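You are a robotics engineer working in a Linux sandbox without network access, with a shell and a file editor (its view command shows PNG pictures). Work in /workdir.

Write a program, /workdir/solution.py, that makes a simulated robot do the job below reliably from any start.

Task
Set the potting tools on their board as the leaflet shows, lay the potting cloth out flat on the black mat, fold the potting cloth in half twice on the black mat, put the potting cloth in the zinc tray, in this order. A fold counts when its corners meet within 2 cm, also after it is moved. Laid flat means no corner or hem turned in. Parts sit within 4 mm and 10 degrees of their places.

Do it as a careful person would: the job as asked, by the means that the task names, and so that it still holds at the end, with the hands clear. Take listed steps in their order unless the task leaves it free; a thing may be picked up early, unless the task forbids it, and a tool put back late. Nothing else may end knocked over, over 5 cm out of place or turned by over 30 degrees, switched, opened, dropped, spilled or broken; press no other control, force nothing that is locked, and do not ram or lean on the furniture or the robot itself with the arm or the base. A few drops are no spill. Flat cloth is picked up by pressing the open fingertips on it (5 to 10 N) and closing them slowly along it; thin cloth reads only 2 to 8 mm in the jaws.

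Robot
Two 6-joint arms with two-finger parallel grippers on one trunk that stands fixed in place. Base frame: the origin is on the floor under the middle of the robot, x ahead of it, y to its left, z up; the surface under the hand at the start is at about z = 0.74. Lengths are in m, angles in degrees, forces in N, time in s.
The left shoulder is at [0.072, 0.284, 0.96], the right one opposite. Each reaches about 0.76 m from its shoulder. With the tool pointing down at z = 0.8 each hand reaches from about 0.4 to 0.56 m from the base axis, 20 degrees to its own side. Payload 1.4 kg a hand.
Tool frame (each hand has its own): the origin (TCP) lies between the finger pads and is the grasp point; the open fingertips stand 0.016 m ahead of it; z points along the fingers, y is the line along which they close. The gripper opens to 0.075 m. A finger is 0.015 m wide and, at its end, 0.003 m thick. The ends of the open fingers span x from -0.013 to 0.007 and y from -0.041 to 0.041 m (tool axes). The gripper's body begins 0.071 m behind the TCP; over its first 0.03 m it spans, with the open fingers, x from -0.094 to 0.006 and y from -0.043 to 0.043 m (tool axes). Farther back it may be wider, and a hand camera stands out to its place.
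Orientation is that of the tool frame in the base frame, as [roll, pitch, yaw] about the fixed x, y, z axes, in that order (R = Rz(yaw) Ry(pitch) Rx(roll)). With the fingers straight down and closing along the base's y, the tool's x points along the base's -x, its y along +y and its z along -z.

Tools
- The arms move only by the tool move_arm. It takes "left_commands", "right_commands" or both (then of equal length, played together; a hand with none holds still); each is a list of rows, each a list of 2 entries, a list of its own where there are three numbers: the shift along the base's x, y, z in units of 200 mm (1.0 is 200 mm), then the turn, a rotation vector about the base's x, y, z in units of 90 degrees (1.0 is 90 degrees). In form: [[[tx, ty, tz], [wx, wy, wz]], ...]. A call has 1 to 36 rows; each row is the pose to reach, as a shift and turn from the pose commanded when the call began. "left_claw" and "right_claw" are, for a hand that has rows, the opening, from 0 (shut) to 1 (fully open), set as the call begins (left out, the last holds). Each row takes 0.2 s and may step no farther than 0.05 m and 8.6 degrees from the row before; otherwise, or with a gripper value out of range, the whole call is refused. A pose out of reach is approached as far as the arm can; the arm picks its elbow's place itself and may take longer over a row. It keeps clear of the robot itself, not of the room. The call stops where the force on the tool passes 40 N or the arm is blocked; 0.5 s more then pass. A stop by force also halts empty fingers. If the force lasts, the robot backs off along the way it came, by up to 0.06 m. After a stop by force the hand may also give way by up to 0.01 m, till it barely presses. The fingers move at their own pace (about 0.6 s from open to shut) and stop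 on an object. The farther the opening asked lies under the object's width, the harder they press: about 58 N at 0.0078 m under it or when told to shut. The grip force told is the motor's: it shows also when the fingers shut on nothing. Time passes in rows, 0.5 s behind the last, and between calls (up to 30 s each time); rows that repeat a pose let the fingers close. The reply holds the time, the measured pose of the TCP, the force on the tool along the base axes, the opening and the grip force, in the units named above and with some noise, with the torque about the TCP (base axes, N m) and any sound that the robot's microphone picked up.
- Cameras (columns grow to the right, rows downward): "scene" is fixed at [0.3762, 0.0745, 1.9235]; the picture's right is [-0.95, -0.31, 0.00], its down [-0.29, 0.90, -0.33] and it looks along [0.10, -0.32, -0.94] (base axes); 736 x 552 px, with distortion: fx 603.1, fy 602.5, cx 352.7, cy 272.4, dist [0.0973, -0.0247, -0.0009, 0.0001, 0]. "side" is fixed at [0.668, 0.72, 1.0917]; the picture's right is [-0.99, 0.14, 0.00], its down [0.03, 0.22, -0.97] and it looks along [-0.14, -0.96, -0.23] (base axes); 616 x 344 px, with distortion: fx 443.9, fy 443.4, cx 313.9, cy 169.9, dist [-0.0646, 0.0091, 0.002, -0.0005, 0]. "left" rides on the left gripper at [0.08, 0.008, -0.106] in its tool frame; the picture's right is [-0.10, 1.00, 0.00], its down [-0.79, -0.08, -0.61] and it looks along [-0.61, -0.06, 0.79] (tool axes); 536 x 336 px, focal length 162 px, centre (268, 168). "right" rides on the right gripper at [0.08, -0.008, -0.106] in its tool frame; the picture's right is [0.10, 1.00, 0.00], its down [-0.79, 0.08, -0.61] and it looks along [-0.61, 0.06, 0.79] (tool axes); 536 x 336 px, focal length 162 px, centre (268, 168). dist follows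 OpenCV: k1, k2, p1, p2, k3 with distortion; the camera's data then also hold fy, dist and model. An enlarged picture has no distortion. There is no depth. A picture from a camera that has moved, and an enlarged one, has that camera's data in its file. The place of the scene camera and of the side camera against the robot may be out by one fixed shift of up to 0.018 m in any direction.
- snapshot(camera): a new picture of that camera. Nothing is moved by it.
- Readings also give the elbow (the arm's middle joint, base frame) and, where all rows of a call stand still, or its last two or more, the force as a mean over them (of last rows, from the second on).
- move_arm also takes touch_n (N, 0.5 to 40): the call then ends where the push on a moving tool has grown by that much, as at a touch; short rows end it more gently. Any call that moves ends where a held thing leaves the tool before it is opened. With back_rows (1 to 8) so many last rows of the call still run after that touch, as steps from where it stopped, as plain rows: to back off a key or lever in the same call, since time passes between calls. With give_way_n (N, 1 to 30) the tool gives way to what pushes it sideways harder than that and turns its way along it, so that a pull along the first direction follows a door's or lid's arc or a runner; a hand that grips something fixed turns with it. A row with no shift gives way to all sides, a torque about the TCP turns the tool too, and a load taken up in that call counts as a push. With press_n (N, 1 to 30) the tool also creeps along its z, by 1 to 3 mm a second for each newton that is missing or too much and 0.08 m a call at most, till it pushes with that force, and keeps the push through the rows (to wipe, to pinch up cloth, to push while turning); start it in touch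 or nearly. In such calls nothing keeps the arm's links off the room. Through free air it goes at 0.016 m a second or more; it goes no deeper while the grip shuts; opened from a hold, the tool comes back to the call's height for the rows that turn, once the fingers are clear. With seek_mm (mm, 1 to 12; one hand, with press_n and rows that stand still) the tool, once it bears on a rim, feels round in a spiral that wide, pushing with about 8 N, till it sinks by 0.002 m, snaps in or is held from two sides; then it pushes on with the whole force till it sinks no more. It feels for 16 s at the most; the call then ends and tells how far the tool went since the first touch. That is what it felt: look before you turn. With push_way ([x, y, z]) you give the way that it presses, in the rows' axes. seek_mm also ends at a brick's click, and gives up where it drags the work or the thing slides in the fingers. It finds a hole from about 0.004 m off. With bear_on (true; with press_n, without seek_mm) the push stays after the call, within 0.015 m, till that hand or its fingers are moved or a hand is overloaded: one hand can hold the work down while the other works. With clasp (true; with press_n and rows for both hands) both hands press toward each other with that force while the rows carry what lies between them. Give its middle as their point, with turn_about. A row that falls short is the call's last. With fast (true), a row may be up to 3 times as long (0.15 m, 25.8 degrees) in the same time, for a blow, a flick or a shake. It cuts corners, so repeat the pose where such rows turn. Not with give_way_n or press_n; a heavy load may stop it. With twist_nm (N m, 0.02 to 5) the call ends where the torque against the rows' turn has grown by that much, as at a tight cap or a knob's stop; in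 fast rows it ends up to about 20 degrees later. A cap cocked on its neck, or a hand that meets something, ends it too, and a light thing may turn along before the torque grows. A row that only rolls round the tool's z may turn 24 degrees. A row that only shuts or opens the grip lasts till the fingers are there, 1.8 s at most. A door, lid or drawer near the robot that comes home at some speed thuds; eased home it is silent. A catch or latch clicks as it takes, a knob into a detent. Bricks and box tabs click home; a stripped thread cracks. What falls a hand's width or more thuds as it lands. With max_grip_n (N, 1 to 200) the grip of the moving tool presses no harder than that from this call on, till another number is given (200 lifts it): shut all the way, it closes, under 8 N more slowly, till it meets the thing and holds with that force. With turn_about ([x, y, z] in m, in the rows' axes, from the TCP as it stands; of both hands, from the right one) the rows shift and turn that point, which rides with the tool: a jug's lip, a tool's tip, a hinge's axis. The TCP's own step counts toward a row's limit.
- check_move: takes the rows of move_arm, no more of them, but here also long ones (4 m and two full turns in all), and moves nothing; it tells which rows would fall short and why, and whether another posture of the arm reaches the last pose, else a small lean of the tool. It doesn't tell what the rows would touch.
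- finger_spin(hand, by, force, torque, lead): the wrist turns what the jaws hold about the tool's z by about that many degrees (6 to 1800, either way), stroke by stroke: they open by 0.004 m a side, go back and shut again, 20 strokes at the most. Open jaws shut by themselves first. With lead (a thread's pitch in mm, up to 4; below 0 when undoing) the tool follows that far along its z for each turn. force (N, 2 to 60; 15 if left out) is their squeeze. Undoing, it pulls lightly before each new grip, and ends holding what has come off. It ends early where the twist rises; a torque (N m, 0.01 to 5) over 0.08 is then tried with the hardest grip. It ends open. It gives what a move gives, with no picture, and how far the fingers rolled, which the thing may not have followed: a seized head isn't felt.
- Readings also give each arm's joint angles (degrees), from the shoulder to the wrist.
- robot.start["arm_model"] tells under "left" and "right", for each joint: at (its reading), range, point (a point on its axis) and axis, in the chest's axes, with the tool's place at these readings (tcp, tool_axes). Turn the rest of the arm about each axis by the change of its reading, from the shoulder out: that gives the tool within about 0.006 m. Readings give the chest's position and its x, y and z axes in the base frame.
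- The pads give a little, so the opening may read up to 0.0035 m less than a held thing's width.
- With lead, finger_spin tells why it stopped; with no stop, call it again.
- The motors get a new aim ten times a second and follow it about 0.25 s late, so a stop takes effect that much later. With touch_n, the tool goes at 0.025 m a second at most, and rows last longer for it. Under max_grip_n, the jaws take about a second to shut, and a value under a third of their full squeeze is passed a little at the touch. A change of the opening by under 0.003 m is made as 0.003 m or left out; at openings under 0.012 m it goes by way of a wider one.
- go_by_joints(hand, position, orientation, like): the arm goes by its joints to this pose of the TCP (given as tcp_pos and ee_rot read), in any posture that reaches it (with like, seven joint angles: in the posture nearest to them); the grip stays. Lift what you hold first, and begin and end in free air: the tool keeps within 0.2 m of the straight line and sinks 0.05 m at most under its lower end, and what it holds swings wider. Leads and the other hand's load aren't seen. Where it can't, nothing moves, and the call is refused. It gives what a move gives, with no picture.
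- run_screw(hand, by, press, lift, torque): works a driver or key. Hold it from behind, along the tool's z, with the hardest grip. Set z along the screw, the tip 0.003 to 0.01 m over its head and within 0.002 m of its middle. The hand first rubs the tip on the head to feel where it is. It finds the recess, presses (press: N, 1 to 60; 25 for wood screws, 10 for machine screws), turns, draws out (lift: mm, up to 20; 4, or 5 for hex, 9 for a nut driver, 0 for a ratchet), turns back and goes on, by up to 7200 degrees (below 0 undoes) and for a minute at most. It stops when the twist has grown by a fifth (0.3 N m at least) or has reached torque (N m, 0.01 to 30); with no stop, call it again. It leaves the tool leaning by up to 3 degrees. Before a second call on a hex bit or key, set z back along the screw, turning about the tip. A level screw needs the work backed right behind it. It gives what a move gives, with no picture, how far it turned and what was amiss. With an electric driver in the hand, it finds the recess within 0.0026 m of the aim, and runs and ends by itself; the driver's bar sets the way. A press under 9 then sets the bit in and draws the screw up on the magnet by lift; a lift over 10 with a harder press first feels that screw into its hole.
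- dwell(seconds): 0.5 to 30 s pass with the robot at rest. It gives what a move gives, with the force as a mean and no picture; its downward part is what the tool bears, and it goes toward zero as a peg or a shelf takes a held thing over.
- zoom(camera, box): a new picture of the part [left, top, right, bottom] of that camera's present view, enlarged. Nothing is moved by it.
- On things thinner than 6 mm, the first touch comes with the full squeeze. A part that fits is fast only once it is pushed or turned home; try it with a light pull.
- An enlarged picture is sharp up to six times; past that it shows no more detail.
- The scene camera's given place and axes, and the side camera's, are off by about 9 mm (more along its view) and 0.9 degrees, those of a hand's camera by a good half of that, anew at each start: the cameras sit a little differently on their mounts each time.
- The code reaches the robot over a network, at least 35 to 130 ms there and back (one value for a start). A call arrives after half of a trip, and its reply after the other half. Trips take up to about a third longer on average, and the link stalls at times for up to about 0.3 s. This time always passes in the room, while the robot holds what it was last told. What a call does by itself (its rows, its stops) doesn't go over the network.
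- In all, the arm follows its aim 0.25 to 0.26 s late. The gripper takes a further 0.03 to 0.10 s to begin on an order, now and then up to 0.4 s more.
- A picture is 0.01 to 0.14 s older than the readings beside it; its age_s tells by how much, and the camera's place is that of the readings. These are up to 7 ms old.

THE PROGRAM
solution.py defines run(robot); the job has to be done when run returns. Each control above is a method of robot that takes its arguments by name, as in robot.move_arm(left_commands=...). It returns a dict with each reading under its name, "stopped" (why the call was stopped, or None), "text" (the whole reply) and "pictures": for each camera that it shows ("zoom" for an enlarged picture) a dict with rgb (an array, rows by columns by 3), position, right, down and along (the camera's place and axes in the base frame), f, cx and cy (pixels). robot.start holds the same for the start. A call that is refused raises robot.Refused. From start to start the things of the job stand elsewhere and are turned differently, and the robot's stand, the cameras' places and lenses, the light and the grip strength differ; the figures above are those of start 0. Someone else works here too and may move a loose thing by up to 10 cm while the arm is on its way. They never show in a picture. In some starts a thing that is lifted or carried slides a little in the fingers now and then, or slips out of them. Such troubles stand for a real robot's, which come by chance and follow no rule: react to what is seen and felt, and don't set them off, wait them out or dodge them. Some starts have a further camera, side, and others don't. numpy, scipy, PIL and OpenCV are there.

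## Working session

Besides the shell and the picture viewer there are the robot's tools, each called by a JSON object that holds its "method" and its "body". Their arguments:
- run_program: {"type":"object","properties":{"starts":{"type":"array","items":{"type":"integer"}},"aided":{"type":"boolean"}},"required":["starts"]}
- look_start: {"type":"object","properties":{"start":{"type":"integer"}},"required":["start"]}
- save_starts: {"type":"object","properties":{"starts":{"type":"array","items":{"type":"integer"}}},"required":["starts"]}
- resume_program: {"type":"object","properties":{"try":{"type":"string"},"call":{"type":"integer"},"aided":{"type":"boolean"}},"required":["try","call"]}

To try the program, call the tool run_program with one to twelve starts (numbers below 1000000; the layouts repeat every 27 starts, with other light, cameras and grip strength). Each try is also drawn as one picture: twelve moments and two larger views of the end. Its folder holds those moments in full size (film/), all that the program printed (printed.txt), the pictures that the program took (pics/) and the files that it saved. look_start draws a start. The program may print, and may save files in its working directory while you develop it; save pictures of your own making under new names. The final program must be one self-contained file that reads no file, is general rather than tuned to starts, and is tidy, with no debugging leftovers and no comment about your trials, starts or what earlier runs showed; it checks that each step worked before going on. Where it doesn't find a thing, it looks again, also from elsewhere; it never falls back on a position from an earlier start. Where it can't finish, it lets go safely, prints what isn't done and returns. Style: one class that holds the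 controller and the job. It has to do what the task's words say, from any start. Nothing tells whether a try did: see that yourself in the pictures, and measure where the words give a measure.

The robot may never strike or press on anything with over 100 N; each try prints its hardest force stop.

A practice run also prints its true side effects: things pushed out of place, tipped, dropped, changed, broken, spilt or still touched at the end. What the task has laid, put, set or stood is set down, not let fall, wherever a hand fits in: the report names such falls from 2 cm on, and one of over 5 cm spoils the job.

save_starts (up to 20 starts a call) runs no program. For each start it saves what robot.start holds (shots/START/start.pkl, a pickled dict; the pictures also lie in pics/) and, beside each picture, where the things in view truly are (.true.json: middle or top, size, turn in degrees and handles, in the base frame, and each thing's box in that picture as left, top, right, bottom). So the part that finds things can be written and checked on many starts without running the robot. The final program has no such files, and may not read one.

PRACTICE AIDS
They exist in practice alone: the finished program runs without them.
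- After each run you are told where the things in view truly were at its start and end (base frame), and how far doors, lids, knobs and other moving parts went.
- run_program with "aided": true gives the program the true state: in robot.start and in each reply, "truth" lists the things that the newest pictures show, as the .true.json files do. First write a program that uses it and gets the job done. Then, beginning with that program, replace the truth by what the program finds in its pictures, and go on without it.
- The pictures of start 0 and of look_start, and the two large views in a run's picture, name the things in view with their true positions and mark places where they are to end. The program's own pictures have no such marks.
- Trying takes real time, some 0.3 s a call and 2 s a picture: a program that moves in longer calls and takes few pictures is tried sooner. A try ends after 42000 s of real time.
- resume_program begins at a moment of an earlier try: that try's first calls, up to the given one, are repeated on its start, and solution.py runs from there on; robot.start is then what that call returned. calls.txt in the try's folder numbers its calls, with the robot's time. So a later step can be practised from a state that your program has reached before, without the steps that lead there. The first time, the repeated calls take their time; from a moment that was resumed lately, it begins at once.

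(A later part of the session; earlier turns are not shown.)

```bash
cd /workdir && cat src/e_cloth_vision.py src/g_arms.py
```

```text
# ---------------------------------------------------------------- seeing the cloth

CLOTH_SIDE = 0.376
STRIPE_PERIOD, STRIPE_WIDTH, STRIPE_INSETS = 0.047, 0.003, (0.005, 0.027)
PLAN_STEP = 0.001
PINCH_GAP, FOLD_GAP, STROKE_GAP, HEM_INSET = 0.045, 0.05, 0.02, 0.014
FLAT_FLAW, STROKE_LAG = 0.007, 0.004
HALF_SIDE, FOLD_DRAG, FOLD_TILT, RIDGE = CLOTH_SIDE / 2, 0.03, 0.8, 0.024
TOW_GAP, TOW_HEIGHT = 0.036, 0.035
# The way of the fingertips as they lay down cloth that hangs from a crease: how far from their last place, and how high.
FOLD_ROUTE = ((0.24, 0.2), (0.22, 0.18), (0.14, 0.15), (0.105, 0.129), (0.065, 0.094), (0.02, 0.035), (0.0, 0.007))


def across(v):
    """The level vector a quarter turn to the left."""
    v = np.asarray(v, float)
    return np.stack([-v[..., 1], v[..., 0]], -1)


def map_value(ground, layer, points):
    i = np.clip(np.round((np.asarray(points)[..., :2] - ground.origin) / 0.01).astype(int), 0, len(layer) - 1)
    return layer[i[..., 0], i[..., 1]]


def plan_points(middle, half):
    ticks = np.arange(-half, half, PLAN_STEP)
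    return np.stack(np.meshgrid(middle[0] + ticks, middle[1] + ticks), -1)


def plan_sample(view, layer, points):
    return sample(layer, (np.asarray(points)[..., :2] - view.origin) / PLAN_STEP)


def cloth_view(origin, tones, unknown, near=None):
    """The cloth in a plan of colour tones: its mask, its outline (anticlockwise, every 2 mm) and its stripes."""
    smooth = cv2.GaussianBlur(tones, (0, 0), 1.0)
    warm = (smooth[..., 0] - smooth[..., 1] > 0.17) & (smooth[..., 0] > 0.035) & (smooth[..., 0] < 0.6) & ~unknown
    warm = cv2.morphologyEx(warm.astype(np.uint8), cv2.MORPH_OPEN, np.ones((5, 5), np.uint8))
    contours = cv2.findContours(cv2.morphologyEx(warm, cv2.MORPH_CLOSE, np.ones((3, 3), np.uint8)), cv2.RETR_EXTERNAL,
                                cv2.CHAIN_APPROX_NONE)[0]
    contours = [c for c in contours if cv2.contourArea(c) > 0.002 / PLAN_STEP ** 2]
    if not contours:
        return None
    contour = max(contours, key=lambda c: cv2.contourArea(c) if near is None
                  else cv2.pointPolygonTest(c, ((near - origin) / PLAN_STEP).tolist(), True))
    mask = cv2.fillPoly(np.zeros_like(warm), [contour], 1).astype(np.float32)
    line = ndimage.gaussian_filter1d(contour[:, 0].astype(float), 1.5, axis=0, mode="wrap")
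    line = line if cv2.contourArea(contour, True) > 0 else line[::-1]
    run = np.r_[0, np.cumsum(np.linalg.norm(np.diff(line, axis=0, append=line[:1]), axis=1))]
    outline = np.stack([np.interp(np.arange(0, run[-1], 2.0), run[:-1], c, period=run[-1]) for c in line.T], 1)
    view = NS(origin=np.asarray(origin), mask=mask, red=smooth[..., 0].copy(), bright=smooth[..., 2].copy(),
              outline=origin + outline * PLAN_STEP, share=float(mask.sum()) * (PLAN_STEP / CLOTH_SIDE) ** 2,
              middle=origin + np.argwhere(mask).mean(0)[::-1] * PLAN_STEP,
              depth=cv2.distanceTransform(mask.astype(np.uint8), cv2.DIST_L2, 5) * PLAN_STEP,
              unknown=cv2.dilate(unknown.astype(np.float32), np.ones((9, 9), np.uint8)))
    view.corners = outline_corners(view)
    return view


def stripe_match(view, tip, sides, size=0.046):
    """How well the stripes by a corner run as they do at one of the cloth's own corners, and that corner's insets."""
    ticks = np.arange(0.003, size, 0.0015)
    grid = tip + ticks[:, None, None] * sides[0] + ticks[None, :, None] * sides[1]
    inside = plan_sample(view, view.depth, grid) > 0.002
    if inside.mean() < 0.5:
        return 0.0, (0, 0)
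    red = plan_sample(view, view.red, grid)[inside]
    red = unit(np.minimum(red, np.percentile(red, 92)) - np.minimum(red, np.percentile(red, 92)).mean())
    phases = np.add.outer(STRIPE_INSETS, np.linspace(-0.004, 0.004, 5)).ravel()
    off = (ticks - phases[:, None] + STRIPE_PERIOD / 2) % STRIPE_PERIOD - STRIPE_PERIOD / 2
    stripes = np.exp(-0.5 * (off / STRIPE_WIDTH) ** 2)
    models = np.maximum(stripes[:, None, :, None], stripes[None, :, None, :])[:, :, inside]
    models = models - models.mean(2, keepdims=True)
    scores = models @ red / (np.linalg.norm(models, axis=2) + 1e-9)
    i, j = np.unravel_index(scores.argmax(), scores.shape)
    return float(scores[i, j]), (int(i >= 5), int(j >= 5))


def outline_corners(view):
    """The points of the outline that stick out, each rated as a corner of the cloth's own (0 to 1)."""
    P = view.outline
    ahead, behind = (np.roll(P, -s * 15, 0) - np.roll(P, -s * 2, 0) for s in (1, -1))
    opening = np.arctan2((across(ahead) * behind).sum(1), (ahead * behind).sum(1)) % (2 * math.pi)
    chord = np.linalg.norm(np.roll(P, -10, 0) - np.roll(P, 10, 0), axis=1) + (opening > 2.5)
    corners = []
    for i in np.flatnonzero((chord == ndimage.minimum_filter1d(chord, 17, mode="wrap")) & (opening < 2.4)):
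        lines, bend = [], 0.0
        for s in (1, -1):
            arc = P[(i + s * np.arange(3, 20)) % len(P)]
            _, spread, axes = np.linalg.svd(arc - arc.mean(0))
            lines.append((arc.mean(0), axes[0] * np.sign(axes[0] @ (arc[-1] - arc[0]))))
            bend = max(bend, spread[1] / math.sqrt(len(arc)))
        (a, u), (b, v) = lines
        angle = math.atan2(across(u) @ v, u @ v) % (2 * math.pi)
        tip = a + u * (across(v) @ (b - a)) / (across(v) @ u) if 0.5 < angle < 2.5 else P[i]
        blunt = float(np.linalg.norm(P - tip, axis=1).min())
        tip = tip if blunt < 0.008 else P[i]
        stripes, insets = stripe_match(view, tip, (u, v)) if 0.9 < angle < 2.2 else (0.0, (0, 0))
        own = (np.clip((stripes - 0.3) / 0.35, 0, 1) * np.clip(1.5 - abs(angle - math.pi / 2) / 0.4, 0, 1)
               * np.clip(1.6 - blunt / 0.006, 0, 1) * np.clip(1.6 - bend / 0.002, 0.2, 1))
        if not plan_sample(view, view.unknown, P[None, i:i + 1])[0, 0]:
            corners.append(NS(tip=tip, sides=(u, v), angle=angle, insets=insets, own=float(own), index=i, stripes=stripes, blunt=blunt, bend=bend))
    return corners


def grip_by_corner(view, corner, along, gap, play=0.5):
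    """The place next to a corner where both fingertips, closing about along a heading, stand on the cloth."""
    places = corner.tip + box_grid((0, 0), (0.07, 0.07), 0.002)[:, :2]
    best = None
    for off in np.linspace(-play, play, 5):
        u = direction(along + off)
        prints = np.array([a * (gap / 2 + 0.0015) * u + b * across(u) for a in (-1, 1) for b in (-0.006, 0.006)])
        margin = plan_sample(view, view.depth, places[:, None] + prints).min(1)
        cost = np.linalg.norm(places - corner.tip, axis=1) + 20 * np.maximum(0.005 - margin, 0) + 0.025 * abs(off)
        if best is None or cost.min() < best.cost:
            best = NS(point=places[cost.argmin()], along=along + off, cost=float(cost.min()))
    return best


def hem_between(view, a, b):
    """Whether the outline runs nearly straight from one corner to the other."""
    count, u = len(view.outline), unit(b.tip - a.tip)
    for start, end in ((a.index, b.index), (b.index, a.index)):
        arc = view.outline[(start + np.arange((end - start) % count + 1)) % count]
        if np.abs((arc - a.tip) @ across(u)).max() < 0.03:
            return True
    return False


def hem_corners(view):
    """Where the lines along the four sides of a roughly oblong outline meet, anticlockwise."""
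    P = view.outline
    corners = cv2.boxPoints(cv2.minAreaRect((P * 1000).astype(np.float32))) / 1000.0
    corners = corners[np.argsort([heading(c - view.middle) for c in corners])]
    for scale in (0.02, 0.012, 0.007, 0.004, 0.003):
        lines = []
        for a, b in zip(corners, np.roll(corners, -1, 0)):
            u = unit(b - a)
            along, inward = (P - a) @ u, (P - a) @ across(u)
            weight = (np.abs(along - norm(b - a) / 2) < norm(b - a) / 2 - 0.008) / (1 + (inward / scale) ** 2) + 1e-9
            slope, offset = np.polyfit(along, inward, 1, w=weight)
            lines.append((a + offset * across(u), u + slope * across(u)))
        corners = np.array([a + u * (across(v) @ (b - a)) / (across(v) @ u) for (a, u), (b, v) in zip(lines[-1:] + lines, lines)])
    return corners


def squareness(view):
    """The corners of an outspread cloth, how much is missing at each, and how much each side and diagonal is short."""
    corners = hem_corners(view)
    for corner in view.corners:
        k = np.linalg.norm(corners - corner.tip, axis=1).argmin()
        if corner.own > 0.5 and norm(corners[k] - corner.tip) < 0.02:
            corners[k] = corner.tip
    sides = np.roll(corners, -1, 0) - corners
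    tree = cKDTree(view.outline)
    marks = corners[:, None] + np.linspace(0.1, 0.9, 25)[:, None] * sides[:, None]
    notches = (tree.query(marks)[0] * (plan_sample(view, view.mask, marks) < 0.5)).max(1)
    found = NS(corners=corners, middle=corners.mean(0), missing=tree.query(corners)[0], notches=notches,
               short=CLOTH_SIDE - np.linalg.norm(sides, axis=1),
               slack=CLOTH_SIDE * math.sqrt(2) - np.linalg.norm(np.roll(corners, 2, 0) - corners, axis=1))
    found.flaw = max(found.missing.max(), notches.max(), np.abs(found.short).max(), 0.7 * found.slack.max(), 0.25 * (0.995 - view.share))
    return found


def inset_point(view, point, inward, inset):
    """The place this far inside the cloth's edge, on the line through a point near that edge."""
    line = point + np.outer(np.arange(-0.03, 0.03, 0.0005), inward)
    return line[(plan_sample(view, view.mask, line[None])[0] > 0.5).argmax()] + inset * inward


def oblong(view, closed):
    """The folded cloth's corners, anticlockwise from the edge that about faces a direction; its sides; and how far it is from a rectangle."""
    corners = hem_corners(view)
    corners = np.roll(corners, -int(np.argmax([across(unit(a - b)) @ closed for a, b in zip(corners, np.roll(corners, -1, 0))])), 0)
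    sides = np.roll(corners, -1, 0) - corners
    marks = corners[:, None] + np.linspace(0.08, 0.92, 25)[:, None] * sides[:, None]
    skew = abs(norm(corners[0] - corners[2]) - norm(corners[1] - corners[3]))
    return NS(corners=corners, middle=corners.mean(0), sides=np.linalg.norm(sides, axis=1), facing=across(unit(sides[2] - sides[0])),
              ragged=cKDTree(view.outline).query(marks)[0].max(1), skew=skew)


def towed(corners, point, by):
    """Where a flat thing with these corners goes when it is drawn at a point, and how far it turns."""
    swing, spread = 0.0, 0.28 * ((corners - corners.mean(0)) ** 2).sum(1).mean()
    for _ in range(5):
        arm = point - corners.mean(0)
        step = across(arm) @ by / 5 / (spread + arm @ arm)
        corners, point, swing = point + by / 5 + (corners - point) @ turn(step * UP)[:2, :2].T, point + by / 5, swing + step
    return corners, swing


class PottingJob:
    """Drives the two arms through the whole job."""

    def __init__(self, robot):
        self.robot = robot
        self.reading = robot.start
        self.errors = {h: np.zeros(len(ERROR_SPREAD)) for h in HANDS}
        self.band = {h: np.tile(FRICTION_BAND, (2, 1)) for h in HANDS}
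        self.aim = {h: self.motor_angles(h) for h in HANDS}
        self.sense = {h: np.zeros(6) for h in HANDS}
        self.aim_lost = dict.fromkeys(HANDS, True)
        self.gains = {name: colour_gain(p["rgb"]) for name, p in robot.start["pictures"].items()}
        self.scene, self.scene_pose = camera_of(robot.start["pictures"]["scene"]), None
        self.mat = self.board = self.tray = None
        self.poses, self.rolls, self.handled, self.seated, self.decoys = {}, {}, set(), set(), []
        self.ground, self.heap, self.homes = None, [], {}

    # ------------------------------------------------------------ moving

    def motor_angles(self, hand):
        return solve_arm(hand, read_pose(self.reading, hand))[0]

    def where(self, hand):
        return true_pose(hand, self.errors[hand], self.motor_angles(hand), self.sense[hand])

    def gap(self, hand):
        return self.reading[hand + "_finger_gap"]

    def angles_for(self, hand, T):
        """Motor angles that put the tool at these true poses, backlash aside, and their slack."""
        q, slack = solve_arm(hand, pose(p=-self.errors[hand][16:19]) @ T)
        q = q - joint_errors(self.errors[hand], q, 0.0)
        return q, np.minimum(slack + 0.07 * (slack > 0), np.minimum(q - JOINT_LOW, JOINT_HIGH - q).min(-1))

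    def aims_along(self, hand, path):
        """Motor aims that lead each joint along a path through its friction band and backlash."""
        anchor, sense = self.motor_angles(hand), self.sense[hand].copy()
        play = self.errors[hand][6:12]
        lag = self.aim[hand] - anchor
        anchor = anchor + play * sense
        aims, senses = [], []
        for q in path:
            moving = np.abs(q - anchor) > 0.0015
            way = np.sign(q - anchor)
            band = np.where(way > 0, *self.band[hand]) * friction_load(q)
            stuck = np.clip(lag * way, band, 1.6 * band) if len(path) == 1 else band
            lag, sense, anchor = np.where(moving, way * stuck, lag), np.where(moving, way, sense), np.where(moving, q, anchor)
            aims.append(np.clip(anchor - play * sense + lag, JOINT_LOW, JOINT_HIGH))
            senses.append(sense)
        return aims, senses

    def regain_aim(self, hand):
        """Aims the motors where they stand: a stop or a pressing move leaves their aim unknown."""
        self.aim[hand], self.aim_lost[hand] = self.motor_angles(hand), False
        try:
            self.reading = self.robot.go_by_joints(hand=hand, position=self.reading[hand + "_tcp_pos"], like=self.reading[hand + "_joint angles"],
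                                                   orientation=self.reading[hand + "_ee_rot"])
        except self.robot.Refused:
            self.aim_lost[hand] = True

    def next_rows(self, goals, stretch):
        """Takes as many motor aims off the list as make one call; gives the rows and the last aims."""
        last = {h: self.aim[h] for h in goals[0]}
        origins = {h: tool_pose(h, q) for h, q in last.items()}
        rows, before = {h: [] for h in last}, {h: np.zeros((2, 3)) for h in last}
        for _ in range(36):
            for parts in itertools.count(1):
                aims = {h: q + (goals[0][h] - q) / parts for h, q in last.items()}
                row = {h: pose_change(origins[h], tool_pose(h, q)) for h, q in aims.items()}
                if all((np.linalg.norm(row[h] - before[h], axis=1) <= stretch * ROW_LIMITS).all() for h in last):
                    break
            last, before = aims, row
            for h in last:
                rows[h].append((row[h] / ROW_UNITS[:, None]).tolist())
            if parts == 1:
                goals.pop(0)
            if not goals or max(norm(r[1]) for r in row.values()) > 2.4:
                break
        return rows, last

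    def play(self, paths, claws=None, still=1, free=False, **options):
        """Runs joint paths of one or both hands together; returns why it was stopped, or None."""
        for h in paths:
            if self.aim_lost[h] and "press_n" not in options:
                self.regain_aim(h)
        plans = {h: self.aims_along(h, p) for h, p in paths.items()}
        goals = [{h: plans[h][0][min(i, len(p) - 1)] for h, p in paths.items()} for i in range(max(map(len, paths.values())) + still)]
        start, stopped = {h: self.motor_angles(h) for h in paths}, None
        while goals and not stopped:
            rows, aims = self.next_rows(goals, 3 if options.get("fast") else 1)
            call = {h + "_commands": r for h, r in rows.items()}
            call.update({h + "_claw": float(np.clip(gap / FULL_GAP, 0, 1)) for h, gap in (claws or {}).items()})
            self.reading, claws = self.robot.move_arm(**call, **options), None
            self.aim.update(aims)
            stopped = self.reading["stopped"] or ("blocked" if shortfall(self.reading) > 0.03 else None)
        for h in paths:
            q, sense = self.motor_angles(h), plans[h][1][-1]
            self.aim_lost[h] = bool(stopped or "press_n" in options or self.aim_lost[h])
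            moved = np.abs(q - start[h]) > 0.003
            self.sense[h] = np.where(moved, np.sign(q - start[h]) if stopped else sense, self.sense[h])
            if free and still and not self.aim_lost[h]:
                self.learn_friction(h, [start[h], *paths[h]], sense)
        return stopped

    def learn_friction(self, hand, path, sense):
        """Follows how far each joint trails its aim, up and down, after it has moved slowly through free air."""
        q = self.motor_angles(hand)
        slow = ((q - path[0]) * sense > 0.006) & (np.abs(path[-1] - path[-2]) < 0.06)
        seen = np.clip((self.aim[hand] - q) * sense / friction_load(q), 0.2 * FRICTION_BAND, 2.2 * FRICTION_BAND)
        self.band[hand] += 0.25 * np.array([slow & (sense > 0), slow & (sense < 0)]) * (seen - self.band[hand])

    def line(self, hand, goal, step=0.04, start=None):
        """Joint path of a straight move, one entry for each 0.2 s."""
        start = self.where(hand) if start is None else start
        count = math.ceil(max(norm(goal[:3, 3] - start[:3, 3]) / step, norm(turn_of(inverse(start) @ goal)) / 0.13, 1e-9))
        return list(self.angles_for(hand, np.array([blend(start, goal, (i + 1) / count) for i in range(count)]))[0])

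    def swing(self, hand, goal, start=None):
        """Joint path with all joints turning evenly to these motor angles."""
        start = self.motor_angles(hand) if start is None else start
        poses = [tool_pose(hand, start + (goal - start) * s) for s in np.linspace(0, 1, 9)]
        steps = [inverse(A) @ B for A, B in zip(poses, poses[1:])]
        count = math.ceil(8 * max(max(norm(S[:3, 3]) / 0.045, norm(turn_of(S)) / 0.136) for S in steps) + 1e-9)
        return [start + (goal - start) * (i + 1) / count for i in range(count)]

    def settle(self, hand, goal, within=0.0012, tries=4):
        """Nudges the tool until it rests at a pose, its height less strictly."""
        for _ in range(tries):
            shift, twist = pose_change(self.where(hand), goal)
            if (norm(shift * [1, 1, 0.4]) < within and norm(twist) < 0.02) or self.play({hand: [self.angles_for(hand, goal)[0]]}):
                break

    # ------------------------------------------------------------ looking

    def picture(self, name, box=None):
        """A developed picture with the camera at its best known pose and the robot blanked out."""
        if box is None:
            cam = camera_of(self.robot.snapshot(camera=name)["pictures"][name])
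            if self.gains.get(name) is None:
                self.gains[name] = colour_gain(cam.rgb)
        else:
            cam = camera_of(self.robot.zoom(camera=name, box=[int(round(b)) for b in box])["pictures"]["zoom"])
        if name in HANDS:
            cam.angles, cam.sense = solve_arm(name, cam.T @ inverse(MOUNT[name]))[0], self.sense[name].copy()
            cam.T = true_pose(name, self.errors[name], cam.angles, cam.sense) @ true_mount(name, self.errors[name])
        elif self.scene_pose is not None:
            cam.T = self.scene_pose
        gain = self.gains[name]
        return cover(develop(cam, np.ones(3) if gain is None else gain), self.robot_mask(cam, name))

    def pixels_of(self, name, points):
        """Where points would show in a camera's whole picture, and that picture's size."""
        if name in HANDS:
            return project(NS(T=self.where(name) @ true_mount(name, self.errors[name]), **HAND_LENS), points), 2 * HAND_LENS["c"] + 1
        return project(moved_camera(self.scene, self.scene_pose), points), np.array(self.scene.rgb.shape[1::-1])

    def zoom_on(self, name, points):
        """An enlarged picture that holds these points."""
        pixels, size = self.pixels_of(name, np.reshape(points, (-1, 3)))
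        return self.picture(name, [*np.clip(pixels.min(0), 0, size - 30), *np.clip(pixels.max(0), 30, size)])

    def lookouts(self):
        """Takes each hand in turn to places high over the table and yields it there, for a look from elsewhere."""
        for hand in HANDS:
            for q in self.calibration_poses(hand, 3):
                self.play({hand: self.way_to(hand, q)}, still=3, free=True)
                yield hand
            self.park()

    def robot_mask(self, cam, name):
        mask = np.zeros(cam.rgb.shape[:2], np.uint8)
        paint_hull(mask, cam, box_corners(*PLATFORM))
        for hand in HANDS:
            T = cam.T @ inverse(true_mount(hand, self.errors[hand])) if hand == name else self.where(hand)
            for block in hand_blocks(self.gap(hand)):
                paint_hull(mask, cam, apply(T, block))
            if hand != name:
                joints = np.vstack([SHOULDER[hand] - 0.08 * UP, arm_joints(hand, self.motor_angles(hand))])
                for a, b in zip(joints, joints[1:]):
                    paint_hull(mask, cam, np.vstack([box_corners(a, 0.035), box_corners(b, 0.035)]))
        return cv2.dilate(mask, np.ones((5, 5), np.uint8))

    def survey(self):
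        """Finds mat, board and tray in the scene camera and fits that camera's pose to them; tells whether it could."""
        cam = self.picture("scene")
        mat, board = find_mat(cam)[0], find_board(cam)[0]
        if mat is None or board is None:
            return False

        def views(v):
            c, b = moved_camera(cam, nudged(cam.T, v)), slid(board, v[9:])
            return [(c, slid(mat, v[6:9]), MAT_EDGES, None), (c, b, lambda: board_edges(c, b), None)]

        fit = fit_outlines(views, [0.015] * 3 + [0.012] * 3 + [0.02, 0.02, 0.05] * 2, (8, 5, 3, 2))
        self.scene_pose, self.mat, self.board = nudged(cam.T, fit.v), slid(mat, fit.v[6:9]), slid(board, fit.v[9:])
        self.tray = find_tray(moved_camera(cam, self.scene_pose))[0]
        log('survey %.2f' % fit.share)  # DEV
        return self.tray is not None and fit.share > 0.3

    def sight_landmarks(self, hand, cam, reaches):
        """Fits the pose of a hand's camera to the mat and the board."""
        T = true_pose(hand, self.errors[hand], cam.angles, cam.sense) @ true_mount(hand, self.errors[hand])

        def views(v):
            c = moved_camera(cam, nudged(T, v))
            return [(c, self.mat, MAT_EDGES, None), (c, self.board, lambda: board_edges(c, self.board), None)]

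        fit = fit_outlines(views, np.repeat([0.06, 0.02], 3), reaches)
        return NS(hand=hand, angles=cam.angles, sense=cam.sense, covariance=fit.covariance, from_mat=inverse(self.mat) @ nudged(T, fit.v))

    def calibration_poses(self, hand, count):
        """Well spread postures, high over the table, from which the hand camera sees the mat's edges."""
        rng = np.random.default_rng(0)
        rim = apply(self.mat, MAT_EDGES[0].points[::6])
        options = []
        for _ in range(1500):
            p = np.r_[self.mat[:2, 3] + rng.uniform(-0.42, 0.42, 2), rng.uniform(0.94, 1.02)]
            out = heading(p - SHOULDER[hand])
            T = pose(hand_axes(out + rng.uniform(-1.6, 1.6), rng.uniform(0, 0.7), out + rng.uniform(-1.2, 1.2)), p)
            q, slack = solve_arm(hand, T)
            if slack < 0.1 or p[0] < 0.27 or SIDE[hand] * p[1] < -0.2 or abs(out) > 1.3 or not self.clear_of_leaflet(p, 0.14):
                continue
            v = apply(inverse(T @ MOUNT[hand]), rim)
            n = v[:, :2] / np.maximum(v[:, 2:], 1e-3)
            seen = (np.abs(n[:, 0]) < 1.6) & (np.abs(n[:, 1]) < 1.0) & ((n[:, 1] < -0.1) | (np.abs(n[:, 0]) > 0.8))
            options.append((seen.mean(), q))
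        options = np.array([q for _, q in sorted(options, key=lambda o: -o[0])[:max(3 * count, len(options) // 2)]])
        chosen, scale = [options[0]], np.array([1.5, 1.5, 1.0, 1.0, 1.5, 0.6])
        while len(chosen) < count:
            chosen.append(options[np.min([np.linalg.norm((options - c) * scale, axis=1) for c in chosen], 0).argmax()])
        route = [min(chosen, key=lambda q: q[0])]
        while len(route) < count:
            route.append(min((q for q in chosen if not any(q is r for r in route)), key=lambda q: np.abs(q - route[-1]).max()))
        return route

    def clear_of_leaflet(self, p, margin):
        return True if self.board is None else (apply(inverse(self.table_frame()), p)[0] < 0.27 - margin + 0.05)

    def table_frame(self):
        """The mat's pose turned so that its x points from the robot toward the back of the table."""
        across = unit(self.board[:2, 3] - self.tray[:2, 3])
        yaw = heading(self.mat[:, 0])
        yaw += round(wrap(heading(across) - math.pi / 2 - yaw) / (math.pi / 2)) * math.pi / 2
        return flat_pose(*self.mat[:3, 3], yaw)

    def fit_arms(self, sightings, tips):
        """Fits both arms' errors and the place of the surveyed table to the hand cameras' poses and fingertip pixels."""
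        size = len(ERROR_SPREAD)
        spread = np.r_[ERROR_SPREAD, ERROR_SPREAD, 0.025, 0.025, 0.02]
        noise = np.diag([0.004 ** 2] * 3 + [0.001 ** 2] * 3)
        whiten = [np.linalg.inv(np.linalg.cholesky(s.covariance + noise)) for s in sightings]

        def misses(w):
            errors, mat = dict(zip(HANDS, (w * spread)[:-3].reshape(2, size))), slid(self.mat, (w * spread)[-3:])
            mounts = {h: true_mount(h, errors[h]) for h in HANDS}
            out = [(project(NS(T=mounts[h], **HAND_LENS), TIP_CORNERS) - tips[h]).ravel() / 0.3 for h in HANDS]
            for s, W in zip(sightings, whiten):
                model = true_pose(s.hand, errors[s.hand], s.angles, s.sense) @ mounts[s.hand]
                out.append(W @ pose_change(mat @ s.from_mat, model)[::-1].ravel())
            return np.concatenate([w] + [miss / (1 + miss @ miss / 40) ** 0.35 for miss in out])

        start = np.r_[self.errors["left"], self.errors["right"], 0, 0, 0] / spread
        result = optimize.least_squares(misses, start, method="lm", xtol=1e-4, ftol=1e-4)
        v = result.x * spread
        move = slid(self.mat, v[-3:]) @ inverse(self.mat)
        self.errors = dict(zip(HANDS, v[:-3].reshape(2, size)))
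        self.scene_pose, self.mat, self.board, self.tray = (move @ T for T in (self.scene_pose, self.mat, self.board, self.tray))
        self.tip_miss = result.fun[len(spread):len(spread) + 8] * 0.3  # DEV
        return np.linalg.norm(result.fun[len(spread) + 8:].reshape(-1, 6), axis=1)

    def calibrate(self):
        """Each hand looks at the table from several postures; that gives its arm's errors and the scene camera's."""
        views = {hand: [] for hand in HANDS}
        for hand in HANDS:
            for q in self.calibration_poses(hand, 9):
                self.play({hand: self.swing(hand, q)}, still=4, free=True)
                views[hand].append(self.picture(hand))
            self.park([hand])
            self.gains[hand] = np.median([g for g in (colour_gain(cam.rgb) for cam in views[hand]) if g is not None], 0)
            for cam in views[hand]:
                cover(develop(cam, self.gains[hand]), cam.covered)
        tips = {hand: fingertip_pixels(hand, views[hand]) for hand in HANDS}
        for reaches in ((30, 20, 12, 7, 4, 2), (8, 4, 2)):
            sightings = [self.sight_landmarks(hand, cam, reaches) for hand in HANDS for cam in views[hand]]
            misses = self.fit_arms(sightings, tips)
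        log('calib %.1f' % misses.max())  # DEV
```

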